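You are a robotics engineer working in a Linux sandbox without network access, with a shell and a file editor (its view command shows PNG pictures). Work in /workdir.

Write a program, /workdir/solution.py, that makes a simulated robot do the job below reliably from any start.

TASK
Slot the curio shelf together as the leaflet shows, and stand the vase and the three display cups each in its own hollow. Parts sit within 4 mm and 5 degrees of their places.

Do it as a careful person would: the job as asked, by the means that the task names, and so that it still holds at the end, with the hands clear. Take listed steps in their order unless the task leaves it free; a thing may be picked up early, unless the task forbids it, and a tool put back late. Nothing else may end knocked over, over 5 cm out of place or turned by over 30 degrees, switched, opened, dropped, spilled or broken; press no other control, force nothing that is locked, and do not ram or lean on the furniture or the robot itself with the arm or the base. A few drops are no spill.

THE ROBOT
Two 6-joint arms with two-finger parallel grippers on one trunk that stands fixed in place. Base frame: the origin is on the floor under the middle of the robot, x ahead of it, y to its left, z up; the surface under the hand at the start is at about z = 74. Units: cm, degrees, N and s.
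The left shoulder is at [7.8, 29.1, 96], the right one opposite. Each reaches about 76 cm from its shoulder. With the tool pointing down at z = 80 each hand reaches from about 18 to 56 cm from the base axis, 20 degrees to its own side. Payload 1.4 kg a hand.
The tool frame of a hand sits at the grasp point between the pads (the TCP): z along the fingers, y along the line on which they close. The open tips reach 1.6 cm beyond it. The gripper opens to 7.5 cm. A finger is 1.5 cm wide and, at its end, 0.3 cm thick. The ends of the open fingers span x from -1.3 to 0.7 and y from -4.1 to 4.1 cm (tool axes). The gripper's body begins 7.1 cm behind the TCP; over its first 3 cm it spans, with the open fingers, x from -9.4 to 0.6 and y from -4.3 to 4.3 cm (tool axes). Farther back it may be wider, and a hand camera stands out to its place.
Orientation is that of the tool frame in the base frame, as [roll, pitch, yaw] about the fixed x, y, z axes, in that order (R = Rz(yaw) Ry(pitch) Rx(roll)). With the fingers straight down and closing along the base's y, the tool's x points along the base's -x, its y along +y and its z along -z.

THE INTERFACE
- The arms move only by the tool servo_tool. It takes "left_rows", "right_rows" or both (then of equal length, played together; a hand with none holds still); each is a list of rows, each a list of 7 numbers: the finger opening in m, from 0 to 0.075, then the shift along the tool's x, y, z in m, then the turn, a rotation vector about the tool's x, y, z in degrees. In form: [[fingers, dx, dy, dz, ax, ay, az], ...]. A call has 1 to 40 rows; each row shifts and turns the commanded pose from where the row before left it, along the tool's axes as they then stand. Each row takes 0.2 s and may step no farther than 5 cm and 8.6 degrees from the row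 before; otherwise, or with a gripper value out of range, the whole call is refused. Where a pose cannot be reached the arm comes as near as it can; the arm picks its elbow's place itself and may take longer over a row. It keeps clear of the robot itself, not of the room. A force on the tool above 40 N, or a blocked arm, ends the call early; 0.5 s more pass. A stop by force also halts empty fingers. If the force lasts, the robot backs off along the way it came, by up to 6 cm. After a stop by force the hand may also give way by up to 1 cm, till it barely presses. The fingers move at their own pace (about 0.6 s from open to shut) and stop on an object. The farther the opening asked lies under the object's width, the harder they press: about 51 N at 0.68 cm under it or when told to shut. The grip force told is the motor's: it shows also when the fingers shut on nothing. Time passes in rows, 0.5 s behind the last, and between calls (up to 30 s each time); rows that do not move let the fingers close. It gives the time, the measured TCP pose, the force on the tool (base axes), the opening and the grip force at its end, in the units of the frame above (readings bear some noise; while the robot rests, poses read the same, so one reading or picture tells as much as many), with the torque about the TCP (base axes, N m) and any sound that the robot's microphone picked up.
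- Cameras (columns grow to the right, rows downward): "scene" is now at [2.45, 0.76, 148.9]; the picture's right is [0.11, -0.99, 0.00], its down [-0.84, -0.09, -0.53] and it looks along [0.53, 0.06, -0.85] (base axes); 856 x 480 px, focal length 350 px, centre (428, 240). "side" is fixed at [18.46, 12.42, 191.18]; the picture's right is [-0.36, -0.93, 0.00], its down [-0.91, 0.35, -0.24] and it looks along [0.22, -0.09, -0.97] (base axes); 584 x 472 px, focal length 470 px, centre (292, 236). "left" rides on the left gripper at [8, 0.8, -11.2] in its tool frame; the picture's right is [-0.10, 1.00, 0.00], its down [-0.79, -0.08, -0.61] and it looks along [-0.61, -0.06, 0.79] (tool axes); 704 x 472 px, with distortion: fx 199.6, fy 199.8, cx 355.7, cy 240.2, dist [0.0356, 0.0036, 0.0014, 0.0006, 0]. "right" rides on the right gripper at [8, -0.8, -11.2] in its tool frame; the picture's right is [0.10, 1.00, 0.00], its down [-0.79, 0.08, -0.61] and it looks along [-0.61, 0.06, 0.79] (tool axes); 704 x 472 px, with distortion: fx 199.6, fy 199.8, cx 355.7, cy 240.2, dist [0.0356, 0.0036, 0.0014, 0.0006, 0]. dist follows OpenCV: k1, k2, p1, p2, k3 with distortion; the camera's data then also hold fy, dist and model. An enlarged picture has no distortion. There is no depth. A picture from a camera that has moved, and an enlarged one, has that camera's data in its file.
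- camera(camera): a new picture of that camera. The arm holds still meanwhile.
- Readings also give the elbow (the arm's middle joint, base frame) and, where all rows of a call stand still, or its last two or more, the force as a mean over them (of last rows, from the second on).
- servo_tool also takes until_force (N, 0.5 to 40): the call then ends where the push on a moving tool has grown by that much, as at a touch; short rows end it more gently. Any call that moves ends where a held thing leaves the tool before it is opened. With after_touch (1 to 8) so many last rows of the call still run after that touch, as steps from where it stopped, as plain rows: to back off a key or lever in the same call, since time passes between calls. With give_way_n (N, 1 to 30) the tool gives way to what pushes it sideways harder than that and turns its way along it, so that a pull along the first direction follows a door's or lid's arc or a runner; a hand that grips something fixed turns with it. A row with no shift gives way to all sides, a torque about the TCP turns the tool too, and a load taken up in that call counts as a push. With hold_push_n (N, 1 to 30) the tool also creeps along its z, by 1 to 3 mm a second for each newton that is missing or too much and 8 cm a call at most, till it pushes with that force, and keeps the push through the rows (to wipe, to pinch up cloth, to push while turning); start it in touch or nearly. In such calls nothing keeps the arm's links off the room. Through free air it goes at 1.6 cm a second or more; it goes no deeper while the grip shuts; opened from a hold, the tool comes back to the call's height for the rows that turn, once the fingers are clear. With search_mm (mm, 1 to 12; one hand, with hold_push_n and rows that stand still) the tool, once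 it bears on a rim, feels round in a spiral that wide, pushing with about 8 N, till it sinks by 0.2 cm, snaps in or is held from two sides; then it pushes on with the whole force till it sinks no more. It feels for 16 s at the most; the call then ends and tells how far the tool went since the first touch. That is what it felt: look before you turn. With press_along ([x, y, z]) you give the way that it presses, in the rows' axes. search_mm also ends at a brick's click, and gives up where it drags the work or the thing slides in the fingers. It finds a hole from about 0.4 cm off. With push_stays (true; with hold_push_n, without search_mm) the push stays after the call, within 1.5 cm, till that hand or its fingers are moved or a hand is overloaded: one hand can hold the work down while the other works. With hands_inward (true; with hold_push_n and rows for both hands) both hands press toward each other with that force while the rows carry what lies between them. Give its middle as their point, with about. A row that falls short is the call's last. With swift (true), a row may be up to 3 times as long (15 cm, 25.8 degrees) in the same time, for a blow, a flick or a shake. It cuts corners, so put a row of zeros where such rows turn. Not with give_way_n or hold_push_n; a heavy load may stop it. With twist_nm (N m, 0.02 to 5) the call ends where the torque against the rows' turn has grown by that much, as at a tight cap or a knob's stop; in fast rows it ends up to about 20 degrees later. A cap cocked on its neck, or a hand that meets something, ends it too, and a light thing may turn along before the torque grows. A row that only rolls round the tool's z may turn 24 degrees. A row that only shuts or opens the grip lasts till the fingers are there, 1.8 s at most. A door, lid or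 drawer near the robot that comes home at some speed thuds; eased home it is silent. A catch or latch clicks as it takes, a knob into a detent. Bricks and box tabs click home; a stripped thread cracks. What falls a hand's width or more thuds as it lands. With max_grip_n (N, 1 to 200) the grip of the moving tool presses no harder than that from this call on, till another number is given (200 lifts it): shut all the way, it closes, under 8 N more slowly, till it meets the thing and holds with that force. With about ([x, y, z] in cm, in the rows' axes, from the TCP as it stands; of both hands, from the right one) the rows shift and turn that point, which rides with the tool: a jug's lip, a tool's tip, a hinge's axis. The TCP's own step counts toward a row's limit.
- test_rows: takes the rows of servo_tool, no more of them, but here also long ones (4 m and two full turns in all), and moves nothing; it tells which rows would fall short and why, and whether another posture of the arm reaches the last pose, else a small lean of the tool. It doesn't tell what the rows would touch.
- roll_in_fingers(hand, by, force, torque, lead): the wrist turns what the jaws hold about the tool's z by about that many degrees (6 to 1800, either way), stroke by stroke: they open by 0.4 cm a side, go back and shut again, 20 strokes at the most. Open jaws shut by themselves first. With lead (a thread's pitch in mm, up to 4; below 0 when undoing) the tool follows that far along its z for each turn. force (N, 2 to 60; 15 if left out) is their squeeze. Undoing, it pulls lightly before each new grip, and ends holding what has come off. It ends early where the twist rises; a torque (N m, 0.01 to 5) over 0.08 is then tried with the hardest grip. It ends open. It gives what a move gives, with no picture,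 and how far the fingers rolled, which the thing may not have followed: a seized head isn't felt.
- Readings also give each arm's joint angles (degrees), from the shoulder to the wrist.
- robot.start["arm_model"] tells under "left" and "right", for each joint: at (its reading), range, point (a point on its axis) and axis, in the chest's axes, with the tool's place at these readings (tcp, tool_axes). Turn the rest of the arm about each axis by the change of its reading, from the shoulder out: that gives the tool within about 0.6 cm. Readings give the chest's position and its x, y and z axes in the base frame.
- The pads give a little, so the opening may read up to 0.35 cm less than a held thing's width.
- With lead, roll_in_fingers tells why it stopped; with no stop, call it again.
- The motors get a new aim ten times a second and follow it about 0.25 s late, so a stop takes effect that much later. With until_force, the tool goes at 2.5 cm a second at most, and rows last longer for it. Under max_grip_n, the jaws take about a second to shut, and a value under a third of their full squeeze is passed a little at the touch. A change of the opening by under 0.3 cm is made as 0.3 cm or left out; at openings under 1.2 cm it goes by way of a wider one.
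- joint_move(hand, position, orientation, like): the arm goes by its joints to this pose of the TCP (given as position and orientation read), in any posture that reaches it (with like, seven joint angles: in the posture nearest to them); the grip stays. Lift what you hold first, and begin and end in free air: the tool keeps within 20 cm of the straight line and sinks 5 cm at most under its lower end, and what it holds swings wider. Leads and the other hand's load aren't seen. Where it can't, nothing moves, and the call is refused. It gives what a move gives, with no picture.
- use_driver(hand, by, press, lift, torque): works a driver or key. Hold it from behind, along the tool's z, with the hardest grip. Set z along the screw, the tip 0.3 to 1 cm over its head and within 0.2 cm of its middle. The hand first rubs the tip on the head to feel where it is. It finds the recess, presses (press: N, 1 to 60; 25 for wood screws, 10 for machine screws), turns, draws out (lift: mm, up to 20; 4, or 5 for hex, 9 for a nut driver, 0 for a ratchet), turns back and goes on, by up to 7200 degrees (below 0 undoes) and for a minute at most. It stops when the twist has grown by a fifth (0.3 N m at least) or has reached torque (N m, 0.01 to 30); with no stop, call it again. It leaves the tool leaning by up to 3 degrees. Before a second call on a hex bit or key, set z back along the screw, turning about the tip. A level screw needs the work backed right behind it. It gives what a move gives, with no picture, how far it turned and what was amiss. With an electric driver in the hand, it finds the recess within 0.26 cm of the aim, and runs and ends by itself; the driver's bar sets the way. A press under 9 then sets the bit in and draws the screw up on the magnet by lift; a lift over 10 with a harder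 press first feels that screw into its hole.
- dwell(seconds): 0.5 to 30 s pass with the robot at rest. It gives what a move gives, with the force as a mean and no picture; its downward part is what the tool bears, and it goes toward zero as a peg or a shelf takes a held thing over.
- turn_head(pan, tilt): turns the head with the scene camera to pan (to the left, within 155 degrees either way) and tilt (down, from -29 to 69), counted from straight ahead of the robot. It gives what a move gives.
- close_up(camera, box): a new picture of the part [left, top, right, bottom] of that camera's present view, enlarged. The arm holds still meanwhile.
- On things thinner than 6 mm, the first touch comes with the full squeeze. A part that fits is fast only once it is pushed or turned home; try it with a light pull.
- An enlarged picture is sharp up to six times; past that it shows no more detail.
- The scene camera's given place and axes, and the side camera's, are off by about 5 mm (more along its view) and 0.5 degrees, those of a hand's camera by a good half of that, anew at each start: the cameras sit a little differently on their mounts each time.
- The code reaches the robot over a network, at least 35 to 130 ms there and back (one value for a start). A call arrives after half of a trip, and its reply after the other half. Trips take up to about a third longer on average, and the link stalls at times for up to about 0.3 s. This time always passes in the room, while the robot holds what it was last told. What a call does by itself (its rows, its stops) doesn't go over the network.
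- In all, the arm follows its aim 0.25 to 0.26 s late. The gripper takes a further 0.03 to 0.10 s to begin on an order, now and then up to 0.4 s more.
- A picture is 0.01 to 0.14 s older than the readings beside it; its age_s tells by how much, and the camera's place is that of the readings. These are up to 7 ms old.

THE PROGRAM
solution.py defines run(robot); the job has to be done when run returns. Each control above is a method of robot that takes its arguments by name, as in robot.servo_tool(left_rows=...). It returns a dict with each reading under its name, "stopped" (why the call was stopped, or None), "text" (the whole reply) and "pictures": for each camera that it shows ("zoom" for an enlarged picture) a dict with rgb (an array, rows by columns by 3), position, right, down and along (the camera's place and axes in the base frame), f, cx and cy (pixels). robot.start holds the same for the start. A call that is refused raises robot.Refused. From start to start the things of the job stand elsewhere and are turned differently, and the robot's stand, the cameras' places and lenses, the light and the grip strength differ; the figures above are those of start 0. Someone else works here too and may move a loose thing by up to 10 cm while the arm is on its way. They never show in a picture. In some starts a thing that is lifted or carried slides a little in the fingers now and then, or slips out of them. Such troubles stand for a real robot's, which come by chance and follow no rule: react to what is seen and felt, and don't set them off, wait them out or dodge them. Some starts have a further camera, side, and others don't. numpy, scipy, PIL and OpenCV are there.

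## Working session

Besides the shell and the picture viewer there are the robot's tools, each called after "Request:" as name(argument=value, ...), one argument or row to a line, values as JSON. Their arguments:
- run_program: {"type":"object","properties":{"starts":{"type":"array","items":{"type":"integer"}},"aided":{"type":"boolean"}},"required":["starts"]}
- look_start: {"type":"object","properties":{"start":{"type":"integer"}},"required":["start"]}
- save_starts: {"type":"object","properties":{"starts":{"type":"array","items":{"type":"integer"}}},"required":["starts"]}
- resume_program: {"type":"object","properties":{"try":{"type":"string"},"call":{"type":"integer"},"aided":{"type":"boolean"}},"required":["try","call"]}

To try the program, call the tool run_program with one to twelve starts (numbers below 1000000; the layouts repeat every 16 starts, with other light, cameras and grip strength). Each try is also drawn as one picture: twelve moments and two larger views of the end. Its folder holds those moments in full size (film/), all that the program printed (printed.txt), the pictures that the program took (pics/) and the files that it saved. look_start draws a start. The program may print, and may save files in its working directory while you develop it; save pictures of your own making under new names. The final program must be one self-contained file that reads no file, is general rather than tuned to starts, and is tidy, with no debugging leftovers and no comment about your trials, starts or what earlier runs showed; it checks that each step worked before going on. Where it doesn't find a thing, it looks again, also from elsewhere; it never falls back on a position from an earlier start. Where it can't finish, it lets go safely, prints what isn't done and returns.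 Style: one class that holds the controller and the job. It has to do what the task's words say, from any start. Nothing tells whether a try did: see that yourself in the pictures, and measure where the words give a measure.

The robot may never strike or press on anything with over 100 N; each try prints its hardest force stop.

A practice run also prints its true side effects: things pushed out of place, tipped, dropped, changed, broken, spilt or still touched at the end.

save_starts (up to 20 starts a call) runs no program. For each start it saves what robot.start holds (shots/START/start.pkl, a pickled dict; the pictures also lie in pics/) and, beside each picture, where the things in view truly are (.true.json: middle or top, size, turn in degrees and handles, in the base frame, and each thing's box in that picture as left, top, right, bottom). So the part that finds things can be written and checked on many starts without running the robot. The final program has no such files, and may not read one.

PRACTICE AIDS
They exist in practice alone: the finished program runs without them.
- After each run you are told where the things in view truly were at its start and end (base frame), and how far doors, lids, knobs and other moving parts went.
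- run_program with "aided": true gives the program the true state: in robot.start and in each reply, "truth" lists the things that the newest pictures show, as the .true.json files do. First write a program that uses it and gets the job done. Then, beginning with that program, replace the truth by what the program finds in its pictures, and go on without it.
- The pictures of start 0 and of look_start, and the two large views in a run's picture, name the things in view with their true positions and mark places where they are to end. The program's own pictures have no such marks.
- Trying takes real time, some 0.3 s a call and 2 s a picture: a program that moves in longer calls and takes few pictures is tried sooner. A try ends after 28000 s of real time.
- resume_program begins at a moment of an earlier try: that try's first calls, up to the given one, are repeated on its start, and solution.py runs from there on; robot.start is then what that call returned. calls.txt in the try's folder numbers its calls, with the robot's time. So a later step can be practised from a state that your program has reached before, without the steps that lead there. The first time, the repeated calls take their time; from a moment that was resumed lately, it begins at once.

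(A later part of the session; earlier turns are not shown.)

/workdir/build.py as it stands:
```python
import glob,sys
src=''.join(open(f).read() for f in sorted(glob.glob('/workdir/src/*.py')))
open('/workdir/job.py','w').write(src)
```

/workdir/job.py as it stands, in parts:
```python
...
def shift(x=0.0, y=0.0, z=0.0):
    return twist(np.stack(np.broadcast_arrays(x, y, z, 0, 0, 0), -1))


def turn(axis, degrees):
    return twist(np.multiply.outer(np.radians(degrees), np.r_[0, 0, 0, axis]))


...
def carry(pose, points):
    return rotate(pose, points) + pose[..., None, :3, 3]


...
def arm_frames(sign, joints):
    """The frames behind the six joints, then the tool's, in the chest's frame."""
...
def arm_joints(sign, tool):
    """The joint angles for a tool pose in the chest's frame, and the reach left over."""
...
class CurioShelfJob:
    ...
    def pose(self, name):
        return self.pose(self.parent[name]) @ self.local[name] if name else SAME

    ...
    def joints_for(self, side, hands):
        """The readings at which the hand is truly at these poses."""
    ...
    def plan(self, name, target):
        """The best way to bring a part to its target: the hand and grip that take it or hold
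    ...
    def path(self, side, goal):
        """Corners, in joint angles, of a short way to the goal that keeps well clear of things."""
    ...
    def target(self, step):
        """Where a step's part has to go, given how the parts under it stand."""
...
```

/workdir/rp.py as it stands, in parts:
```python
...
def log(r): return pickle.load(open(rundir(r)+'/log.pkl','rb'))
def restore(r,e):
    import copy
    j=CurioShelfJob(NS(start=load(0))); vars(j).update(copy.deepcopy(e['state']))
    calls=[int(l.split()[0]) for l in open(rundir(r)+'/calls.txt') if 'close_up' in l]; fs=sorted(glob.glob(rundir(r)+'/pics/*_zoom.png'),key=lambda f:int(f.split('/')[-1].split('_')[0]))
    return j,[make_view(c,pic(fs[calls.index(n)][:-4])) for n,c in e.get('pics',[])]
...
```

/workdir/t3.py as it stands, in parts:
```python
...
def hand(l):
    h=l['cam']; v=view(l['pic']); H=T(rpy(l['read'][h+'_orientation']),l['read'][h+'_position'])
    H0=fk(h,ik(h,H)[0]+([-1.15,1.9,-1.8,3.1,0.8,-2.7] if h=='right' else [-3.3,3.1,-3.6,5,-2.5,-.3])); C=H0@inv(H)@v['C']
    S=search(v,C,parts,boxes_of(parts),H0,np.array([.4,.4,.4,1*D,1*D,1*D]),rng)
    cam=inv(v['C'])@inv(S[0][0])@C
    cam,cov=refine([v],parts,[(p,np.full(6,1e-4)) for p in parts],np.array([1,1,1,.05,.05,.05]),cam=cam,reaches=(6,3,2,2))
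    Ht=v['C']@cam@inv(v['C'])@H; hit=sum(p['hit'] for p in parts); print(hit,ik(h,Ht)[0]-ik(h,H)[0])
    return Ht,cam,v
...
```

```bash
cd /workdir && cat src/h_job.py devjob.py dev_solution.py ev.py sl.py
```

```text
    # ------------------------------------------------------------------ looking

    def look_around(self):
        """Surveys the table from the head, with both arms out of the way."""
        for side in SIDES:
            self.park(side)
        if "scene" not in self.local:
            self.note(self.robot.turn_head(pan=0, tilt=57))
            picture = self.robot.camera(camera="scene")["pictures"]["scene"]
            self.lenses["scene"] = make_view("scene", picture)
            self.put("scene", picture_pose(picture))
            self.scene_doubt = spread((0.5, 0.5, 1), 0.5)
        self.survey(self.panorama())

    def pinched(self, name):
        """Whether a hand holds the part by its two flat faces, which lays them on the pads."""
        return self.parent[name] in SIDES and self.arms[self.parent[name]].grip.width == THICKNESS

    def prior(self, name):
        """How far a part may be from where the model has it, if nothing has happened to it."""
        if self.parent[name] in SIDES:
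            return PINCHED if self.pinched(name) else HELD
        return SEATED if self.parent[name] else STILL if name == "plinth" else LYING

    def look(self, side, name, around=None):
        """Fits the hand, a part and all else in sight to a new picture from that hand; with
        further points to show around the part, also to one from the head."""
        points = carry(self.pose(name), SHAPES[name].cloud)
        points = points if around is None else np.vstack([points, around])
        points = (points + 3 * np.vstack([np.eye(3), -np.eye(3)])[:, None]).reshape(-1, 3)
        views = [self.picture(side, points, 2)]
        if around is not None:
            views.append(self.picture("scene", points, 5))
        return self.observe(views, side, name)

    def observe(self, views, side, name):
        hands = {s: self.hand_doubt(s)[0] for s in SIDES if s == side or s == self.parent[name]}
        for step, part in self.built.items():
            self.local[part] = seat(step)
        if self.pinched(name):
            normal = self.local[name][:3, 0 if name in UPRIGHTS else 2]
            self.local[name] = twist([0, 0, 0, *np.cross(normal, Y * np.sign(normal[1]))]) @ self.local[name]
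        priors = {**hands, **{n: self.prior(n) for n in self.parts() if n != "leaflet"},
                  "scene": HEAD_PLAY}
        result = self.best_fit(views, priors, side,
                               [self.local[side]] + self.guesses(views[0], side, 2 * hands[side]))
        held = self.parent[name] in SIDES
        wider = SLID + priors[name] if held else UNSEATED if self.parent[name] else NUDGED
        for gain, enough in ((1, 1 if held else 0.65), (5, 0.55)):
            if self.agreement(result, [name]) < enough:
                starts = [s for view in views for s in self.guesses(view, name, gain * wider)]
                result = self.best_fit(views, priors, name, [self.local[name]] + starts, favour=0.08)
        for s in hands:
            self.learn_hand(s, result.covariance[s])
        return result

    # ------------------------------------------------------------------ handling

    def take(self, side, name, grip):
        """Closes the hand on a part, where it lies or where the other hand holds it."""
        arm = self.arms[side]
        arm.grip, arm.opening = grip, grip.opening
        for attempt in range(6):
            hand = self.pose(name) @ grip.pose
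            above = 0 if attempt or self.parent[name] in SIDES else 5
            self.move(side, shift(z=above) @ hand @ shift(z=-4.5), hand[:3, 2])
            result = self.look(side, name)
            if self.agreement(result, [name]) < FOUND:
                raise Trouble(f"the {name} isn't where it was")
            miss = offset(SAME, inv(self.pose(name) @ grip.pose) @ self.pose(side))
            if not above and norm(miss[:2]) < 0.25 and norm(miss[3:]) < 1.2 * DEGREE:
                break
        self.glide_by(side, -miss[2] * self.pose(side)[:3, 2])
        self.look(side, name)
        self.set_fingers(side, 0, max_grip_n=20 if name in VESSELS else 200)
        if not self.holds(side):
            raise Trouble(f"the {side} hand has no hold of the {name}")
        self.attach(name, side)
        self.local[name] = shift(y=-(self.local[name] @ grip.pose)[1, 3]) @ self.local[name]

    def let_go(self, side):
        """Opens the hand and draws it back along its fingers."""
        self.set_fingers(side, self.arms[side].grip.opening)
        self.glide_by(side, -5 * self.pose(side)[:3, 2], speed=0.9)

    def pick(self, side, name, grip):
        self.park(OTHER[side])
        self.take(side, name, grip)
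        self.glide_by(side, 4 * Z)
        self.look(side, name)

    def hand_over(self, name, plan):
        giver, taker = plan.side, OTHER[plan.side]
        hand = plan.meeting @ inv(self.local[name])
        self.move(giver, hand, hand[:3, 2])
        self.take(taker, name, plan.next_grip)
        self.let_go(giver)
        self.park(giver)
        self.look(taker, name)

    def target(self, step):
        """Where a step's part has to go, given how the parts under it stand."""
        kind, x, z, below = STEPS[step]
        shifts = [np.zeros(3)] * (not below)
        for k in below:
            contact = np.array([STEPS[k][1] if kind in BOARDS else x, 0, z + 0.7])
            shifts.append(carry(self.local[self.built[k]] @ inv(seat(k)), contact)[0] - contact)
        return self.pose("plinth") @ shift(*np.mean(shifts, 0)) @ seat(step)

    def miss(self, side, name, target, below):
        """Looks how far a part's feet are beside their places and above them, and how it leans."""
        shown = [(name, target())] + [(other, self.pose(other)) for other in below]
        result = self.look(side, name, np.vstack([carry(pose, SHAPES[n].cloud) for n, pose in shown]))
        if self.belied(result, name):
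            raise Trouble(f"the {name} is lost from sight")
        relative = inv(target()) @ self.pose(name)
        gaps = rotate(target(), carry(relative, feet(name)) - feet(name))
        return norm(gaps[:, :2], axis=1).max(), gaps[:, 2], lean(relative)

    def wiggle(self, side, name):
        """Works a part that sticks a little to and fro while the arm keeps bearing on it."""
        arm, points = self.arms[side], carry(self.pose(name), feet(name))
        phase = np.linspace(0, 6 * np.pi, 31)
        yaw = 0.3 / max(norm(points[0] - points[1]), 6) * np.sin(2 * phase / 3)
        sway = 0.25 * np.sqrt(np.abs(np.sin(phase / 6))) * [np.cos(phase), np.sin(phase)]
        pivot = shift(*points.mean(0))
        line = self.joints_for(side, pivot @ shift(*sway) @ turn(Z, yaw / DEGREE) @ inv(pivot)
                               @ self.hand_model(side, arm.aim, arm.bias))
        self.play(side, line + arm.aim - line[0], free=False)

    def lower(self, side, name, target, below):
        """Lines a held part up over its target and lowers it; tells whether it went down."""
        entry = HOLLOW_DEPTH if name in VESSELS else TENON
        for attempt in range(6):
            height = entry + (0.6 if attempt else 2.5)
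            self.move(side, shift(z=height) @ target() @ inv(self.local[name]), -Z)
            aside, above, leaning = self.miss(side, name, target, below)
            if attempt and aside < 0.1 + 0.03 * attempt and leaning < 1 + 0.2 * attempt:
                break
        self.glide_by(side, -(above.mean() + 0.25) * Z, speed=0.4, free=False)
        for attempt in range(3):
            if attempt:
                self.wiggle(side, name)
            aside, above, _ = self.miss(side, name, target, below)
            if aside < 0.45 and above.max() < (0.2 if name in VESSELS else 0.5):
                return True
        self.glide_by(side, 3 * Z)
        return False

    def place(self, name, base, target, below=()):
        """Puts a held part at the pose that `target` gives, lets go and checks how it sits."""
        side = self.parent[name]
        costs = self.awkwardness(side, target() @ symmetries(name), [self.present_grip(name)],
                                 self.room + self.solids(without=[name]))
        self.local[name] = self.local[name] @ inv(symmetries(name)[costs.argmin()])
        if not any(self.lower(side, name, target, below) for _ in range(2)):
            raise Trouble(f"the {name} doesn't go into its place")
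        self.put(name, inv(self.pose(base)) @ target(), base)
        self.let_go(side)
        aside, above, leaning = self.miss(side, name, target, below)
        if base and (aside > 0.4 or np.abs(above).max() > 0.3 or leaning > 4.5):
            raise Trouble(f"the {name} doesn't sit right")

    def move_aside(self, name):
        """Brings a part from an awkward spot to one near the robot."""
        if self.parent[name] not in SIDES:
            side, costs = min(self.taking_costs(name).items(), key=lambda item: item[1].min())
            if not np.isfinite(costs.min()):
                raise Trouble(f"the {name} is out of reach")
            self.pick(side, name, GRIPS[name][costs.argmin()])
        base, spot = self.free_spot(name)
        self.place(name, base, lambda: self.pose(base) @ spot)
        self.look_around()

    def do_step(self, step):
        waiting = [n for n in self.parts() if n in GRIPS and n not in self.built.values()]
        names = [n for n in waiting if n in parts_for(step)]
        if not names or "plinth" not in self.local:
            raise Trouble(f"the {STEPS[step][0] if not names else 'plinth'} is nowhere to be seen")
        held = [n for n in waiting if self.parent[n] in SIDES]
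        coming = placed(self.target(step), SHAPES[names[0]].solids)
        for name in held or [n for n in waiting if self.in_reach(n) and not self.in_reach(n, coming)]:
            if name not in names:
                self.move_aside(name)
        name, plan = min(((n, self.plan(n, self.target(step))) for n in names),
                         key=lambda pair: (pair[0] not in held, pair[1].cost))
        for _ in range(6):
            if not np.isfinite(plan.cost):
                self.move_aside(name)
            elif self.parent[name] not in SIDES:
                self.pick(plan.side, name, plan.grip)
            elif plan.next_grip:
                self.hand_over(name, plan)
            else:
                self.place(name, "plinth", lambda: self.target(step), [self.built[k] for k in STEPS[step][3]])
                self.built[step] = name
                return
            plan = self.plan(name, self.target(step))
        raise Trouble(f"there is no way to bring the {name} to its place")

    def holds(self, side):
        return abs(self.reading[f"{side}_width"] - self.arms[side].grip.width) < 0.7

    def back_off(self):
        """Draws both hands away from the work, with what they still hold."""
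        for side in SIDES:
            for name in self.family(side):
                if not self.holds(side):
                    self.forget(name)
        for side in sorted(SIDES, key=self.family):
            if self.family(side):
                self.glide_by(side, 3 * Z)
            elif self.arms[side].grip and not self.arms[side].parked:
                self.let_go(side)

    def run(self):
        setbacks = np.zeros(len(STEPS))
        troubled = False
        while len(self.built) < len(STEPS) and setbacks.max() < 4:
            step = min(set(range(len(STEPS))) - set(self.built))
            try:
                if troubled:
                    troubled = False
                    self.back_off()
                self.look_around()
                step = min(set(range(len(STEPS))) - set(self.built))
                self.do_step(step)
            except Trouble as trouble:
                print(f"Setback: {trouble}.")
                setbacks[step] += 1
                troubled = True
        for side in SIDES:
            self.park(side)


def run(robot):
    CurioShelfJob(robot).run()
"""dev harness: logs, truth comparison, state snapshots (replay with rp.py)"""
import pickle,time,traceback,copy
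from job import *
import job
np.set_printoptions(precision=2,suppress=True,linewidth=200)
TRUE={'plinth':'shelf plinth','long board':'long shelf board','medium board':'medium shelf board','short board':'short shelf board','vase':'bud vase','tall upright':'tall upright'}
class Proxy:
    def __init__(s,r): s._r=r; s.start=r.start; s.Refused=r.Refused; s.n=0; s.truth=[]; s.pics=[]; s.real=0; s.seen={}; s.busy=()
    def __getattr__(s,k):
        def f(**a):
            s.n+=1; t=time.time(); r=getattr(s._r,k)(**a); s.real+=time.time()-t
            if r.get('truth'):
                s.truth=r['truth']
                for t in s.truth:
                    c=np.array(t['centre']); old=s.seen.setdefault(t['name'],[])
                    if old and min(norm(c-o) for o in old)>.6 and t['name'] not in s.busy: print('   ** call',s.n,t['name'],'at',c,t.get('yaw'),'nearest known',min(old,key=lambda o:norm(c-o))) if s.n>12 else 0
                    if not old or min(norm(c-o) for o in old)>.6: old.append(c)
            if k=='close_up': s.pics.append(s.n)
            if r.get('stopped') or 'out of reach' in r['text'] or 'sound' in r['text'] or 'heard' in r['text']: print('   !! call',s.n,repr(r['text'][:260]))
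            return r
        return f
class Dev(CurioShelfJob):
    def state(s): return copy.deepcopy({k:({a:b for a,b in v.items() if a not in('pictures','truth')} if k=='reading' else v) for k,v in vars(s).items() if k not in('robot','lenses','log','t0')})
    def say(s,*a): print('[%d %.0fs]'%(s.robot.n,s.reading['time']),*a,flush=True)
    def tname(s,n): return TRUE.get(n,'display cup' if 'cup' in n else n[:13])
    def survey(s,view):
        s.log.append(dict(n=s.robot.n,state=s.state(),survey=(cv2.imencode('.jpg',view.rgb,[1,97])[1],view.f,view.centre+.5),truth=s.robot.truth)); t=time.time(); super().survey(view); s.log[-1]['after']=dict(s.local); e={}
        for n in s.parts():
            T=s.true(n)
            if T is not None and n in BOARDS+UPRIGHTS+VESSELS+['plinth']: e[n]=s.pose(n)[:3,3]-T[:3,3]
        m=np.median(list(e.values()),0) if e else 0
        s.say('SURVEY %.0fs'%(time.time()-t),'missing',[n for n in SHAPES if n not in s.local],'built',len(s.built),'off',{n:(v-m).round(1).tolist() for n,v in e.items() if norm(v-m)>.8})
        pickle.dump(s.log,open('log.pkl','wb'))
    def true(s,n):
        k=s.tname(n); c=[t for t in s.robot.truth if t['name']==k]
        if not c: return None
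        t=min(c,key=lambda t:norm(t['centre']-s.pose(n)[:3,3])); return shift(*t['centre'])@turn(Z,t.get('yaw',0))
    def observe(s,views,side,name,*a,**k):
        s.log.append(dict(n=s.robot.n,state=s.state(),pics=list(zip(s.robot.pics[-len(views):],[v.camera for v in views])),args=(side,name,*a),kw=k,truth=s.robot.truth))
        h=s.pose(side); l=s.local[name]; t=time.time(); r=super().observe(views,side,name,*a,**k); d=offset(h,s.pose(side)); e=offset(l,s.local[name]); s.log[-1]['after']=dict(s.local)
        out='  look %s %s ag %.2f/%.2f hand %s %.1f° part %s %.1f°'%(side[0],name,s.agreement(r,[name]),s.agreement(r),d[:3],norm(d[3:])/DEGREE,e[:3],norm(e[3:])/DEGREE)
        T,P=s.true(name),s.true('plinth')
        if T is not None and len(views)>1:
            if P is not None: s.P=P[:3,3]
            if hasattr(s,'P'): out+=' err %s'%rotate(inv(s.pose('plinth')),(s.pose(name)[:3,3]-s.pose('plinth')[:3,3])-(T[:3,3]-s.P))
            if P is not None and name not in VESSELS: out+=' yaw %.1f'%((heading(inv(s.pose('plinth'))@s.pose(name))-heading(inv(P)@T)+90)%180-90)
        s.say(out); return r
    def miss(s,side,name,target,below):
        m=super().miss(side,name,target,below); print('        miss %.2f above %s lean %.1f  at %s'%(*m,(inv(target())@s.pose(name))[:2,3])); return m
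    def wiggle(s,*a): s.say('  wiggle'); super().wiggle(*a)
    def take(s,side,name,grip):
        s.robot.busy=(); s.say('TAKE',side,name,'w',grip.width,'at',grip.pose[:3,3],'q',s.joints_for(side,s.pose(name)@grip.pose).round()); 
        if s.parent[name] in SIDES: s.robot.busy=(s.tname(name),)
        super().take(side,name,grip); s.robot.busy=(s.tname(name),); s.say('  width',s.reading[side+'_width'],s.reading[side+'_gripper_force'])
    def hand_over(s,name,plan): s.say('HANDOVER',name,plan.meeting[:3,3],'cost %.1f'%plan.cost); super().hand_over(name,plan)
    def place(s,name,base,*a): s.say('PLACE',s.parent[name],name,'on',base); super().place(name,base,*a); s.say('  placed; real %.0fs robot %.0fs'%(time.time()-s.t0,s.robot.real))
    def do_step(s,step,*a):
        s.log.append(dict(n=s.robot.n,state=s.state(),step=step)); return super().do_step(step,*a)
def run(robot):
    j=Dev(Proxy(robot)); j.log=[]; j.t0=time.time()
    try: j.run()
    except Exception: traceback.print_exc(limit=-4,file=__import__('sys').stdout)
    j.say('END real %.0fs'%(time.time()-j.t0)); pickle.dump(j.log,open('log.pkl','wb'))
import sys,contextlib; sys.path.insert(0,'/workdir')
import devjob
def run(robot):
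    with open('log.txt','w') as f, contextlib.redirect_stdout(f): devjob.run(robot)
    print(''.join(open('log.txt').readlines()[-4:]))
"""events: python ev.py RUN [from to]"""
import sys,glob,re
for d in sorted(glob.glob('/workdir/runs/%s*'%sys.argv[1])):
    print('==',d.split('/')[-1]); n=0; out=[]
    for l in open(d+'/log.txt'):
        m=re.match(r'\[(\d+) ',l); n=int(m[1]) if m else n
        if len(sys.argv)>2 and not int(sys.argv[2])<=n<=int(sys.argv[3]): continue
        if re.search(r'look |miss \d|width|placed;|SURVEY \d+s missing \[\] built \d+ off \{\}',l): continue
        l=re.sub(r'^\[(\d+) \d+s\]',r'\1',l.strip()); l=re.sub(r' +',' ',l); l=re.sub(r' at \[.*?\] q',' q',l); l=l.replace('short upright ','u').replace(' on plinth','').replace('. ',' ').replace('[ ','[')
        l=l.replace('TAKE left','T L').replace('TAKE right','T R').replace('PLACE left','P L').replace('PLACE right','P R')
        out.append(('\n' if l.startswith(('Setback','!!','**','Trace')) else '')+l[:260])
    print('; '.join(out))
"""compact log: python sl.py RUN from to"""
import sys,glob,re
L=open(glob.glob('/workdir/runs/%s*'%sys.argv[1])[0]+'/log.txt').read().replace('\n        miss',' | miss').split('\n'); on=False
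for l in L:
    m=re.match(r'\[(\d+) ',l)
    if m: on=int(sys.argv[2])<=int(m[1])<=int(sys.argv[3])
    if on:
        l=re.sub(r'^\[(\d+) \d+s\]',r'\1',l); l=re.sub(r' +',' ',l); l=re.sub(r'(?<![\d])0\.','.',l).replace('[ ','[').replace(' ]',']')
        l=re.sub(r'look (\w) [a-z ]+\d? ag',r'\1',l); print(l[:230])
```

```bash
cd /workdir && python ev.py 016_start12 && python ev.py 016_start4 && python ev.py 016_start7
```

```text
== 016_start12
8 T R u4 w 1.2 q [20 30 109 11 92 3.]; 19 P R u4; 28 wiggle; 40 T R u1 w 1.2 q [-2 14 137 -9 79 -14.]; 51 P R u1; 60 wiggle; 63 wiggle; 79 wiggle; 82 wiggle; 
Setback: the u1 doesn't go into its place.; 92 P R u1; 104 wiggle; 107 wiggle; 123 wiggle; 126 wiggle; 
Setback: the u1 doesn't go into its place.; 136 P R u1; 148 wiggle; 160 T R tall upright w 1.2 q [-0 19 138 -46 74 -6.]; 171 P R tall upright; 190 wiggle; 202 T L medium board w 5.8 q [23 17 152 9 75 98.]; 211 HANDOVER medium board [40.95 -9.65 104.06] cost 10.0; 212 T R medium board w 1.2 q [25 -21 134 -1 79 1.]; 223 HANDOVER medium board [28.39 -12.6 89.73] cost 4.8; 224 T L medium board w 5.8 q [47 36 84 45 77 83.]; 235 P L medium board; 256 T L blue cup w 5.1 q [8 27 129 2 115 42.]; 265 P L blue cup; 287 T L vase w 2.6 q [-6 38 86 40 87 -5.]; 296 P L vase; 317 T R u5 w 1.2 q [22 13 140 -11 94 4.]; 328 P R u5; 352 T L long board w 5.8 q [49 63 64 68 99 -42.]; 361 P L long board; 383 T L yellow cup w 5.1 q [-15 16 142 14 116 65.]; 394 P L yellow cup; 413 T R u3 w 1.2 q [9 12 151 -32 85 -5.]; 422 P R u3; 446 T R u2 w 1.2 q [11 29 135 -43 86 -3.]; 455 P R u2; 
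** call 457 long shelf board at [51.6 11.6 91.7] 92.0 nearest known [49.2 11.3 90.5]; 
** call 457 display cup at [52.4 11.4 93.3] 169.0 nearest known [49.3 11.1 93.4]; 
** call 460 medium shelf board at [50.6 0.9 83.7] 93.0 nearest known [49.9 0.9 83.2]; 
** call 460 display cup at [51.1 -2.4 85.5] -102.0 nearest known [50.1 -2.3 85.7]; 
** call 460 long shelf board at [53.3 11.8 91.7] 90.0 nearest known [51.6 11.6 91.7]; 
** call 460 display cup at [54.3 11.6 93.2] 167.0 nearest known [52.4 11.4 93.3]; 
** call 463 long shelf board at [53.4 12.1 90.4] 92.0 nearest known [53.3 11.8 91.7]; 
** call 463 display cup at [54.4 12.1 91.9] 166.0 nearest known [54.3 11.6 93.2]; 
Setback: the right arm stopped: stopped in row 9 (right hand): the arm was blocked; the commanded pose is now the measured one.; 478 SURVEY 5s missing ['long board', 'medium board', 'u3', 'u5', 'blue cup', 'yellow cup'] built 4 off {}; 
Setback: the medium board is nowhere to be seen.; 484 SURVEY 5s missing ['long board', 'medium board', 'u3', 'u4', 'u5', 'blue cup', 'yellow cup'] built 3 off {}; 484 P R u2; 
** call 485 tall upright at [48.4 20.8 83.3] -87.0 nearest known [49 20.8 83.3]; 
** call 485 display cup at [51.3 -1.6 85.8] -95.0 nearest known [51.1 -2.4 85.5]; 
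** call 488 display cup at [58.1 -1.4 77.3] -91.0 nearest known [51.1 -2.4 85.5]; 
** call 488 long shelf board at [57.5 14 78.6] 118.0 nearest known [53.4 12.1 90.4]; 
** call 488 display cup at [61.7 20.1 75.5] 38.0 nearest known [54.4 12.1 91.9]; 
** call 488 leaflet at [73.3 -5.1 87.3] -96.0 nearest known [71.4 -4.8 87.3]; 
Setback: the right arm stopped: stopped in row 17 (right hand): the arm was blocked; the commanded pose is now the measured one.; 494 SURVEY 5s missing ['medium board', 'u3', 'u4', 'u5', 'blue cup', 'yellow cup'] built 3 off {'long board': [-0.1, -11.5, -4.0]}; 494 P R u2; 
** call 498 medium shelf board at [50.7 1.6 83.6] 94.0 nearest known [50.6 0.9 83.7]; 
Setback: the right arm stopped: stopped in row 17 (right hand): the arm was blocked; the commanded pose is now the measured one.; 504 SURVEY 5s missing ['long board', 'medium board', 'u3', 'u4', 'u5', 'blue cup', 'yellow cup'] built 3 off {'u2': [1.4, -0.2, -0.1]}; 504 P R u2; 
** call 511 medium shelf board at [53.5 1.9 83.9] 94.0 nearest known [50.7 1.6 83.6]; 
Setback: the right arm stopped: stopped in row 27 (right hand): the arm was blocked; the commanded pose is now the measured one.; 517 SURVEY 6s missing ['medium board', 'u1', 'u3', 'u4', 'u5', 'blue cup', 'yellow cup'] built 2 off {'u2': [0.4, -0.0, 2.1], 'long board': [-1.1, -11.6, -4.0]}; 
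Setback: there is no free spot for the u2.; 517 END real 1260s
== 016_start4
8 T L u5 w 1.2 q [57 52 76 24 133 53.]; 17 P L u5; 26 wiggle; 38 T L u4 w 1.2 q [49 63 65 9 135 36.]; 49 P L u4; 70 T R tall upright w 1.2 q [11 32 88 30 92 4.]; 79 HANDOVER tall upright [41.59 11.06 95.94] cost 5.2; 81 T L tall upright w 1.2 q [-4 30 119 11 18 92.]; 99 P L tall upright; 109 wiggle; 121 T L medium board w 5.8 q [8 32 118 30 74 -84.]; 130 HANDOVER medium board [31.61 6.9 99.18] cost 4.9; 131 T R medium board w 1.2 q [37 28 77 47 34 -17.]; 144 P R medium board; 163 T L blue cup w 5.1 q [-42 25 137 -2 51 -58.]; 
Setback: the left arm stopped: stopped in row 25 (left hand): the arm was blocked; the commanded pose is now the measured one.; 
Setback: the left arm stopped: stopped in row 4 (left hand): the arm was blocked; the commanded pose is now the measured one.; 
Setback: the left arm stopped: stopped in row 4 (left hand): the arm was blocked; the commanded pose is now the measured one.; 
Setback: the left arm stopped: stopped in row 4 (left hand): the arm was blocked; the commanded pose is now the measured one.; 
Traceback (most recent call last):; File "/workdir/devjob.py", line 61, in run; try: j.run(); ~~~~~^^; File "/workdir/job.py", line 1535, in run; self.park(side); ~~~~~~~~~^^^^^^; File "/workdir/job.py", line 1145, in park; self.play(side, paced(arm.sign, self.path(side, PARKED), 3), rest=2); ~~~~~~~~~^^^^^^^^^^^^^^^^^^^^^^^^^^^^^^^^^^^^^^^^^^^^^^^^^^^^^^^^^^^; File "/workdir/job.py", line 1104, in play; raise Trouble(f"the {side} arm stopped: {self.reading['stopped'] or 'out of reach'}"); job.Trouble: the left arm stopped: out of reach; 174 END real 514s
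== 016_start7
8 T R u5 w 1.2 q [10 16 146 -30 103 12.]; 19 P R u5; 40 T R u4 w 1.2 q [6 27 117 -8 98 14.]; 49 P R u4; 58 wiggle; 61 wiggle; 73 T R tall upright w 1.2 q [-13 17 113 7 86 -1.]; 82 P R tall upright; 91 wiggle; 103 T L medium board w 5.8 q [21 23 138 7 57 -68.]; 112 P L medium board; 130 T L blue cup w 5.1 q [21 24 134 4 120 58.]; 
** call 139 display cup at [39.5 22.8 75.5] -156.0 nearest known [38.8 23.6 75.5]; 141 P L blue cup; 162 T L vase w 2.6 q [-5 22 136 -28 52 -24.]; 171 P L vase; 195 T R u1 w 1.2 q [-16 10 153 -36 84 -2.]; 206 P R u1; 234 T R long board w 5.8 q [38 42 97 21 69 -49.]; 243 HANDOVER long board [41.59 11.06 95.94] cost 3.3; 244 T L long board w 1.2 q [10 13 100 37 52 21.]; 259 P L long board; 272 wiggle; 284 T L yellow cup w 5.1 q [15 16 152 -5 135 69.]; 295 P L yellow cup; 319 T R u3 w 1.2 q [-2 8 154 -37 94 6.]; 330 P R u3; 348 T R u2 w 1.2 q [-4 24 130 -28 93 6.]; 357 P R u2; 375 T L short board w 5.8 q [54 39 109 3 69 -28.]; 384 HANDOVER short board [28.39 -12.6 89.73] cost 4.8; 386 T R short board w 1.2 q [7 17 125 36 38 33.]; 397 P R short board; 416 SURVEY 2s missing [] built 11 off {'blue cup': [8.6, 1.4, -9.7]}; 
Setback: the blue cup is out of reach.; 420 SURVEY 1s missing [] built 11 off {'blue cup': [8.6, 1.4, -9.7]}; 
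Setback: the blue cup is out of reach.; 424 SURVEY 1s missing [] built 11 off {'blue cup': [8.6, 1.4, -9.7]}; 
Setback: the blue cup is out of reach.; 428 SURVEY 1s missing [] built 11 off {'blue cup': [8.6, 1.4, -9.7]}; 
Setback: the blue cup is out of reach.; 428 END real 991s
```

```bash
cd /workdir && python ev.py 016_start0 && python ev.py 016_start9 && python ev.py 016_start11; cat seq.py; ls runs; ls runs/016_start12 runs/016_start12/film
```

```text
== 016_start0
8 T L u5 w 1.2 q [58 59 64 29 133 52.]; 21 P L u5; 42 T L u4 w 1.2 q [50 65 59 11 135 38.]; 51 P L u4; 63 wiggle; 66 wiggle; 91 wiggle; 94 wiggle; 
Setback: the u4 doesn't go into its place.; 104 SURVEY 4s missing ['tall upright', 'u1', 'u2', 'u3'] built 1 off {}; 104 P L u4; 122 wiggle; 125 wiggle; 150 SURVEY 4s missing ['tall upright', 'u1', 'u2', 'u3'] built 2 off {}; 
Setback: the tall upright is nowhere to be seen.; 154 SURVEY 3s missing ['tall upright', 'u1', 'u2', 'u3'] built 2 off {}; 
Setback: the tall upright is nowhere to be seen.; 158 SURVEY 4s missing ['tall upright', 'u1', 'u2', 'u3'] built 2 off {}; 
Setback: the tall upright is nowhere to be seen.; 162 SURVEY 4s missing ['tall upright', 'u1', 'u2', 'u3'] built 2 off {}; 
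Setback: the tall upright is nowhere to be seen.; 162 END real 541s
== 016_start9
8 T R u5 w 1.2 q [7 32 103 45 90 10.]; 17 HANDOVER u5 [32.46 -5.26 95.86] cost 5.4; 18 T L u5 w 1.2 q [28 28 111 17 24 93.]; 32 P L u5; 41 wiggle; 53 T R u4 w 1.2 q [7 24 146 -49 99 8.]; 64 P R u4; 79 wiggle; 82 wiggle; 95 wiggle; 98 wiggle; 
Setback: the u4 doesn't go into its place.; 108 P R u4; 120 wiggle; 123 wiggle; 139 wiggle; 142 wiggle; 
Setback: the u4 doesn't go into its place.; 152 HANDOVER u4 [39.01 -8.02 89.45] cost 10.0; 153 T L u4 w 5.8 q [41 31 88 31 66 21.]; 164 HANDOVER u4 [39.06 -12.71 100.8 ] cost 4.5; 165 T R u4 w 1.2 q [1 -11 135 -2 42 42.]; 176 P R u4; 185 wiggle; 188 wiggle; 201 wiggle; 204 wiggle; 
Setback: the u4 doesn't go into its place.; 214 P R u4; 223 wiggle; 226 wiggle; 
Setback: the u4 doesn't sit right.; 250 END real 725s
== 016_start11
8 T L u1 w 1.2 q [48 61 70 -2 126 25.]; 17 P L u1; 29 wiggle; 32 wiggle; 48 wiggle; 60 T R u3 w 1.2 q [23 36 122 -35 113 14.]; 71 P R u3; 89 wiggle; 92 wiggle; 126 T R tall upright w 1.2 q [11 31 99 -1 103 12.]; 135 P R tall upright; 144 wiggle; 147 wiggle; 166 wiggle; 169 wiggle; 
Setback: the tall upright doesn't go into its place.; 179 SURVEY 2s missing [] built 2 off {'tall upright': [1.1, -0.4, 0.3]}; 179 P R tall upright; 191 wiggle; 194 wiggle; 228 T L long board w 1.35 q [8 57 75 11 95 7.]; 
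Setback: there is no free spot for the long board.; 
Setback: there is no free spot for the long board.; 
Setback: there is no free spot for the long board.; 
Setback: there is no free spot for the long board.; 255 END real 709s
"""sequential replay of held-part looks with gauge-corrected truth errors: python seq.py [-v] RUN.."""
from rp import *
import devjob,time,os
from multiprocessing import Pool
def tname(n): return devjob.TRUE.get(n,'display cup' if 'cup' in n else n[:13])
def true(j,truth,n,G=SAME):
    c=[t for t in truth if t['name']==tname(n)]
    return min(c,key=lambda t:norm(t['centre']-carry(G,j.pose(n)[None,:3,3])[0])) if c else None
def gauge(j,truth):
    P=[(j.pose(n)[:3,3],np.array(t['centre'])) for n in j.parts() if j.parent[n] not in SIDES and (t:=true(j,truth,n)) and n not in('leaflet','rack')]
    P=np.array([p for p in P if norm(p[0]-p[1])<2.5]); a,b=P[:,0],P[:,1]; w=np.ones(len(a))
    for _ in range(4):
        ma,mb=w@a/w.sum(),w@b/w.sum(); A,B=a-ma,b-mb; th=np.arctan2(w@(A[:,0]*B[:,1]-A[:,1]*B[:,0]),w@(A[:,0]*B[:,0]+A[:,1]*B[:,1]))
        G=shift(*mb)@turn(Z,th/DEGREE)@shift(*-ma); w=1/(1+(norm(carry(G,a)-b,axis=1)/.15)**2)
    return G
def one(r):
    out=[]; mine=None; G=SAME; prev=None; lines=[]; centre={}
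    for e in log(r):
        if 'survey' in e:
            j,_=restore(r,e); j.local=e['after']; j.parent={n:j.parent.get(n) for n in j.local}
            if len(j.parts())>10 and e['state']['built'] and 'plinth' in j.local:
                try: G=gauge(j,e['truth'])
                except Exception: pass
            elif not e['state']['built']:
                for n in UPRIGHTS: j.parent[n]=e['state']['parent'].get(n,'rack')
                G=gauge(j,e['truth'])
        if 'pics' not in e: continue
        side,name=e['args'][:2]
        if e['state']['parent'][name]!=side or not KIND(name): prev=None; continue
        j,views=restore(r,e); old=j.local[name]
        for s in SIDES: j.arms[s].centre=centre.get(s,0.)
        if prev is not None and prev[0]==(side,name):
            S=inv(prev[1])@old; S=min(symmetries(name),key=lambda s:norm(s-S)); j.local[name]=prev[2]@S
        else: j.local[name]=shift(y=centre.get(side,0.))@old
        res=j.observe(views,side,name); prev=((side,name),e['after'][name],j.local[name]); centre[side]=j.arms[side].centre
        t=true(j,e['truth'],name,G); P=true(j,e['truth'],'plinth',G)
        if t and P and len(views)>1:
            Pp=carry(G,j.pose('plinth')[None,:3,3])[0]; d=Pp-P['centre']; d=d*(np.abs(d)>.12)
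            err=rotate(inv(G@j.pose('plinth')),carry(G,j.pose(name)[None,:3,3])[0]-t['centre']-d)
            out.append(np.r_[err,j.agreement(res,[name])]); lines.append('%s %d %s ag %.2f err %s chg %s'%(r,e['n'],name,out[-1][3],err,offset(old,j.local[name])*[1,1,1,57,57,57]))
    return r,np.array(out).reshape(-1,4),lines
K=os.environ.get('K','upright'); KIND=lambda n:K in n
if __name__=='__main__':
    rs=[d.split('/')[-1] for a in sys.argv[1:] if a[0]!='-' for d in sorted(glob.glob('runs/%s*'%a))]
    with Pool(2) as p:
        for r,o,lines in p.imap(one,rs):
            if '-v' in sys.argv: print('\n'.join(l for l,x in zip(lines,o) if '-a' in sys.argv or np.abs(x[:3]).max()>.2))
            if len(o): print(r,len(o),'mean',o.mean(0),'rms',np.sqrt((o[:,:3]**2).mean(0)),'>.2: %d'%(np.abs(o[:,:3]).max(1)>.2).sum(),flush=True)
002_start13
003_start13
004_start0
004_start13
005_start13
006_start13
007_start0
008_start0
009_start0
010_start16
010_start17
010_start18
010_start19
010_start20
010_start21
010_start22
010_start23
011_start24
011_start25
011_start26
011_start27
011_start28
011_start29
011_start30
011_start31
012_start0
013_start2
014_start2
015_start2
016_start0
016_start11
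016_start12
016_start4
016_start7
016_start9
runs/016_start12:
calls.txt
film
film.png
log.pkl
log.txt
pics
printed.txt
solution.py

runs/016_start12/film:
00_0s.png
01_46s.png
02_74s.png
03_126s.png
04_163s.png
05_254s.png
06_327s.png
07_458s.png
08_573s.png
09_798s.png
10_936s.png
11_1066s.png
```

```bash
cd /workdir && python sl.py 016_start12 440 480; sed -n 452,476p runs/016_start12/calls.txt | cut -c1-200; python sl.py 016_start4 158 175; cat rp.py
```

```text
441 r .68/.82 hand [.11 -.18 -.09] .3° part [-.03 .01 -.] .0° err [.01 .05 -.] yaw -.0 | miss .04 above [.01 .01] lean .0 at [-.02 -.04]
441 placed; real 1036s robot 903s
446 SURVEY 1s missing [] built 10 off {}
446 TAKE right short upright 2 w 1.2 at [. .52 2.01] q [11. 29. 135. -43. 86. -3.]
448 r .83/.84 hand [.05 -.05 .05] .4° part [-.03 .03 -.] .4°
450 r .83/.87 hand [-. -.16 -.03] .5° part [.02 -. .] .4°
452 r .74/.85 hand [.01 -.03 .03] .1° part [.02 -. .] .4°
453 width 1.13 54.8
455 r .62/.81 hand [.01 .02 -.04] .1° part [.02 .19 -.09] 2.1°
455 PLACE right short upright 2 on plinth
 ** call 457 long shelf board at [51.6 11.6 91.7] 92.0 nearest known [49.2 11.3 90.5]
 ** call 457 display cup at [52.4 11.4 93.3] 169.0 nearest known [49.3 11.1 93.4]
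459 r .60/.45 hand [-.71 .09 -.28] 1.6° part [-.01 .02 .01] .2° err [.02 .7 -.22] yaw -2.1 | miss 5.89 above [-4.34 -4.84] lean 14.6 at [-3.22 3.5]
 ** call 460 medium shelf board at [50.6 .9 83.7] 93.0 nearest known [49.9 .9 83.2]
 ** call 460 display cup at [51.1 -2.4 85.5] -102.0 nearest known [50.1 -2.3 85.7]
 ** call 460 long shelf board at [53.3 11.8 91.7] 90.0 nearest known [51.6 11.6 91.7]
 ** call 460 display cup at [54.3 11.6 93.2] 167.0 nearest known [52.4 11.4 93.3]
462 r .69/.39 hand [-.04 -.08 -.08] .3° part [. .01 .] .2° err [. .62 -.15] yaw -1.5 | miss 4.09 above [-4.11 -4.44] lean 10.4 at [-2.61 1.99]
 ** call 463 long shelf board at [53.4 12.1 90.4] 92.0 nearest known [53.3 11.8 91.7]
 ** call 463 display cup at [54.4 12.1 91.9] 166.0 nearest known [54.3 11.6 93.2]
465 r .66/.38 hand [-.31 -.13 -.51] 1.0° part [-.01 .01 .] .1° err [-.15 .32 -.22] yaw -.4 | miss 3.21 above [-3.28 -3.49] lean 6.6 at [-1.93 1.84]
468 r .67/.42 hand [-.28 -.19 -.43] .7° part [-.01 . .01] .1° err [-.22 .37 -.11] yaw -.5 | miss 4.43 above [-1.5 -1.78] lean 7.3 at [-2.99 2.35]
471 r .65/.39 hand [-.12 -.22 -.3] .5° part [. . -.01] .2° err [-.12 .36 -.09] yaw -1.3 | miss 5.75 above [-1.22 -1.56] lean 9.0 at [-3.96 2.98]
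 !! call 472 'time: 955.9\nleft_position: [42.66, 30.21, 125.26]\nleft_orientation: [-178.4, 67.8, -178.0]\nleft_wrist_force: [.6, -.4, .4]\nleft_moment: [.0, -.02, -.02]\nleft_width: 6.94\nleft_gripper_force: .1\nleft_joint angle
Setback: the right arm stopped: stopped in row 9 (right hand): the arm was blocked; the commanded pose is now the measured one.
478 SURVEY 5s missing ['long board', 'medium board', 'short upright 3', 'short upright 5', 'blue cup', 'yellow cup'] built 4 off {}
Setback: the medium board is nowhere to be seen.
452 906.0 s close_up
453 907.5 s servo_tool
454 910.5 s servo_tool
455 910.5 s close_up
456 914.8 s servo_tool
457 923.4 s servo_tool
458 923.4 s close_up
459 923.5 s close_up
460 928.6 s servo_tool
461 928.7 s close_up
462 928.8 s close_up
463 936.2 s servo_tool
464 936.3 s close_up
465 936.4 s close_up
466 944.0 s servo_tool
467 944.0 s close_up
468 944.1 s close_up
469 951.7 s servo_tool
470 951.8 s close_up
471 951.9 s close_up
472 955.9 s servo_tool
473 959.9 s servo_tool
474 967.0 s servo_tool
475 967.2 s close_up
476 967.3 s close_up
158 r .90/.88 hand [.32 -.32 -.13] .4° part [. .03 .02] .2° err [-.02 .01 .03] yaw -.2 | miss .05 above [.03 .02] lean .1 at [-.04 .02]
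158 placed; real 496s robot 441s
163 SURVEY 1s missing [] built 4 off {}
163 TAKE left blue cup w 5.1 at [-.49 .18 1.32] q [-42. 25. 137. -2. 51. -58.]
 !! call 164 'time: 373.5\nleft_position: [31.9, 47.91, 85.91]\nleft_orientation: [179.9, 43.8, 156.1]\nleft_wrist_force: [.6, .8, -2.6]\nleft_moment: [.04, -.02, .01]\nleft_width: 7.0\nleft_gripper_force: .2\nleft_joint angles: [
Setback: the left arm stopped: stopped in row 25 (left hand): the arm was blocked; the commanded pose is now the measured one.
 !! call 167 'time: 379.2\nleft_position: [29.1, 46.68, 90.76]\nleft_orientation: [-173.5, 40.7, 160.1]\nleft_wrist_force: [.5, -1.2, .6]\nleft_moment: [-.13, .13, .07]\nleft_width: 7.0\nleft_gripper_force: .0\nleft_joint angles: 
Setback: the left arm stopped: stopped in row 4 (left hand): the arm was blocked; the commanded pose is now the measured one.
 !! call 170 'time: 384.9\nleft_position: [25.63, 44.35, 94.05]\nleft_orientation: [-162.4, 36.6, 165.2]\nleft_wrist_force: [.5, -3.5, -.4]\nleft_moment: [-.17, .12, .07]\nleft_width: 7.0\nleft_gripper_force: .0\nleft_joint angles
Setback: the left arm stopped: stopped in row 4 (left hand): the arm was blocked; the commanded pose is now the measured one.
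 !! call 173 'time: 390.5\nleft_position: [22.51, 42.2, 97.77]\nleft_orientation: [-151.2, 30.4, 168.9]\nleft_wrist_force: [2.5, 2.5, 3.3]\nleft_moment: [-.11, .16, .04]\nleft_width: 7.0\nleft_gripper_force: .1\nleft_joint angles:
Setback: the left arm stopped: stopped in row 4 (left hand): the arm was blocked; the commanded pose is now the measured one.
 !! call 174 'time: 391.4\nleft_position: [22.19, 41.71, 97.41]\nleft_orientation: [-150.0, 30.2, 169.0]\nleft_wrist_force: [1.4, .8, 2.3]\nleft_moment: [-.02, .07, .02]\nleft_width: 7.0\nleft_gripper_force: .1\nleft_joint angles:
Traceback (most recent call last):
 File "/workdir/devjob.py", line 61, in run
 try: j.run()
 ~~~~~^^
 File "/workdir/job.py", line 1535, in run
 self.park(side)
 ~~~~~~~~~^^^^^^
 File "/workdir/job.py", line 1145, in park
 self.play(side, paced(arm.sign, self.path(side, PARKED), 3), rest=2)
 ~~~~~~~~~^^^^^^^^^^^^^^^^^^^^^^^^^^^^^^^^^^^^^^^^^^^^^^^^^^^^^^^^^^^
 File "/workdir/job.py", line 1104, in play
 raise Trouble(f"the {side} arm stopped: {self.reading['stopped'] or 'out of reach'}")
job.Trouble: the left arm stopped: out of reach
174 END real 514s

"""replay: python rp.py RUN [call numbers] -> overlays in v/a.png (before=red, after=green)"""
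import sys,glob,pickle,cv2,numpy as np
exec(open('/workdir/build.py').read())
from job import *; from lib0 import load,pic; from mont import mont; from types import SimpleNamespace as NS
np.set_printoptions(precision=2,suppress=True,linewidth=200)
def rundir(r): return glob.glob('/workdir/runs/%s*'%r)[0]
def log(r): return pickle.load(open(rundir(r)+'/log.pkl','rb'))
def restore(r,e):
    import copy
    j=CurioShelfJob(NS(start=load(0))); vars(j).update(copy.deepcopy(e['state']))
    calls=[int(l.split()[0]) for l in open(rundir(r)+'/calls.txt') if 'close_up' in l]; fs=sorted(glob.glob(rundir(r)+'/pics/*_zoom.png'),key=lambda f:int(f.split('/')[-1].split('_')[0]))
    return j,[make_view(c,pic(fs[calls.index(n)][:-4])) for n,c in e.get('pics',[])]
def overlay(j,view,z=1,g=.7,im=None,col=(0,255,0)):
    if im is None:
        im=np.ascontiguousarray((255*(view.rgb/255.)**g).astype(np.uint8)[:,:,::-1])
        if z!=1: im=cv2.resize(im,None,fx=z,fy=z,interpolation=cv2.INTER_CUBIC)
    for n,(P,D) in j.visible_edges(view,j.parts()).items():
        for u in j.spots(view,carry(j.pose(n),P)):
            u=(u+.5)*z-.5; cv2.circle(im,(int(u[0]*16),int(u[1]*16)),12,col,-1,cv2.LINE_AA,4)
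    return im
if __name__=='__main__':
    r=sys.argv[1]; ims=[]
    for e in log(r):
        if 'pics' in e and str(e['n']) in sys.argv[2:]:
            j,views=restore(r,e); j.local=e['after']
            for v in views:
                im=overlay(j,v); im=im if v.camera=='scene' else np.ascontiguousarray(im[::-1,::-1]); cv2.putText(im,str(e['n']),(5,20),0,.7,(0,255,255),2); ims.append(im)
    mont(ims,'/workdir/v/a.png',cols=2,g=1)
```

View /workdir/runs/016_start4/film.png

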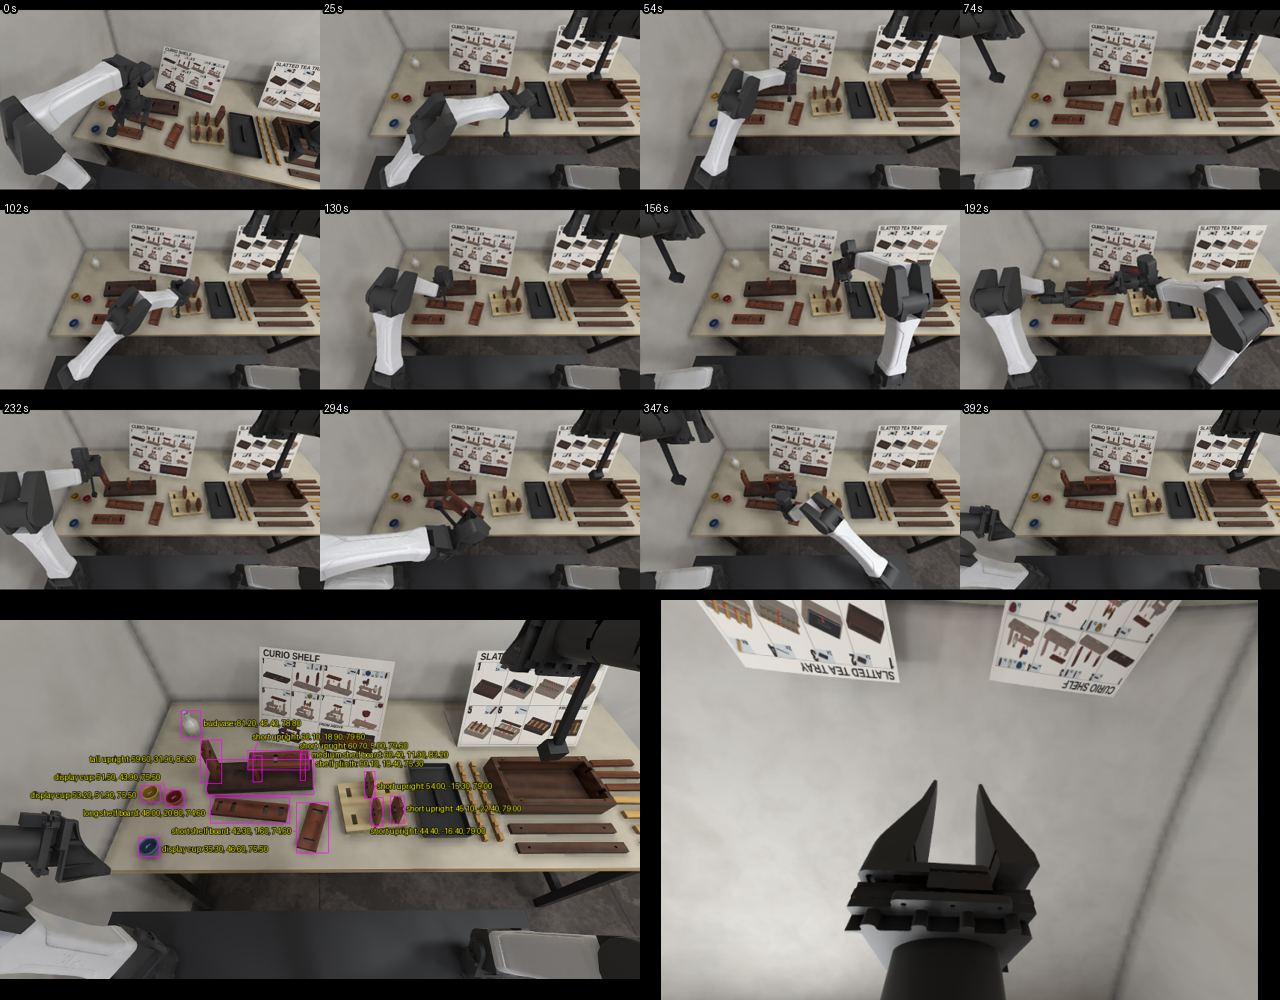

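```bash
cd /workdir && cat > t17.py <<'EOF'
from rp import *
def P(p,o): return shift(*p)@turn(Z,o[2])@turn(Y,o[1])@turn(X,o[0])
r='016_start4'
e=[e for e in log(r) if 'step' in e][-1]
j,_=restore(r,e)
print(j.room[2][0])
for p,o in (([31.9,47.91,85.91],[179.9,43.8,156.1]),([29.1,46.68,90.76],[-173.5,40.7,160.1]),([25.63,44.35,94.05],[-162.4,36.6,165.2]),([22.51,42.2,97.77],[-151.2,30.4,168.9]),([22.19,41.71,97.41],[-150,30.2,169])):
    q,s=arm_joints(1,inv(j.chest)@P(p,o)); F=j.chest@arm_frames(1,q); print(q,s,'elbow',F[2,:3,3],'wrist',F[4,:3,3],'cam',carry(F[-1],np.array([[8.8,.8,-12.3]])))
pl=j.plan('blue cup',j.target(4)); hand=j.pose('blue cup')@pl.grip.pose
print(pl.cost, j.joints_for('left',shift(z=5)@hand@shift(z=-4.5)), j.arms['left'].joints, j.arms['left'].bias)
print(np.array(j.path('left',j.joints_for('left',shift(z=5)@hand@shift(z=-7)))))
EOF
python t17.py; sed -n 160,175p runs/016_start4/calls.txt; cat runs/016_start4/printed.txt | tail -30 | cut -c1-400
```

```text
[[  -1.     -0.     -0.   -100.  ]
 [   0.     -1.      0.     59.75]
 [  -0.     -0.     -1.     -0.  ]
 [  -0.     -0.      1.   -200.  ]
 [   0.      1.     -0.   -109.75]
 [   1.     -0.     -0.   -200.  ]]
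[-49.51   6.88 130.97  26.71  48.48 -67.48] 24.71169308771205 elbow [  9.34  33.92 122.21] wrist [ 24.18  51.3  100.94] cam [[18.62 54.64 88.7 ]]
[-51.6    0.62 123.85  48.09  49.43 -71.16] 22.028175155152308 elbow [  7.41  31.78 122.4 ] wrist [ 22.66  51.02 106.14] cam [[16.13 53.7  94.22]]
[-53.96  -0.35 117.04  68.97  50.26 -76.66] 19.57214025460481 elbow [  7.07  31.48 122.4 ] wrist [ 21.11  50.76 109.39] cam [[13.33 52.24 98.02]]
[-55.19   1.53 108.69  88.95  53.15 -80.71] 16.710561613243748 elbow [  7.54  32.21 122.39] wrist [ 20.46  50.79 112.56] cam [[ 11.18  51.18 102.28]]
[-55.16   1.49 110.01  89.1   53.09 -81.37] 17.150969510070333 elbow [  7.53  32.2  122.39] wrist [ 20.31  50.57 112.07] cam [[ 10.97  50.86 101.84]]
0.4852290510670568 [-48.06   8.33 132.14  23.41  49.38 -64.87] [ -0.7 -10.1  76.   50.4  89.4  -0.5] [ 0.17 -0.48 -0.52 -0.61  0.71  0.59  0.   -0.   -0.01 -0.    0.01  0.   -1.38  0.23 -0.02 -0.08  0.15 -0.   -0.    0.    0.  ]
[[ -0.6  -10.3   75.5   50.6   89.4   -0.5 ]
 [ -0.6  -10.3   75.5   50.6   89.4   -0.5 ]
 [-51.38   5.35 130.29  30.96  48.47 -69.06]
 [-51.38   5.35 130.29  30.96  48.47 -69.06]]
160 365.1 s close_up
161 365.3 s close_up
162 365.4 s close_up
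163 365.6 s close_up
164 373.5 s servo_tool
165 374.6 s servo_tool
166 377.8 s servo_tool
167 379.2 s servo_tool
168 380.2 s servo_tool
169 383.5 s servo_tool
170 384.9 s servo_tool
171 385.9 s servo_tool
172 389.1 s servo_tool
173 390.5 s servo_tool
174 391.4 s servo_tool
  File "/workdir/job.py", line 1104, in play
    raise Trouble(f"the {side} arm stopped: {self.reading['stopped'] or 'out of reach'}")
job.Trouble: the left arm stopped: out of reach
[174 391s] END real 514s
```

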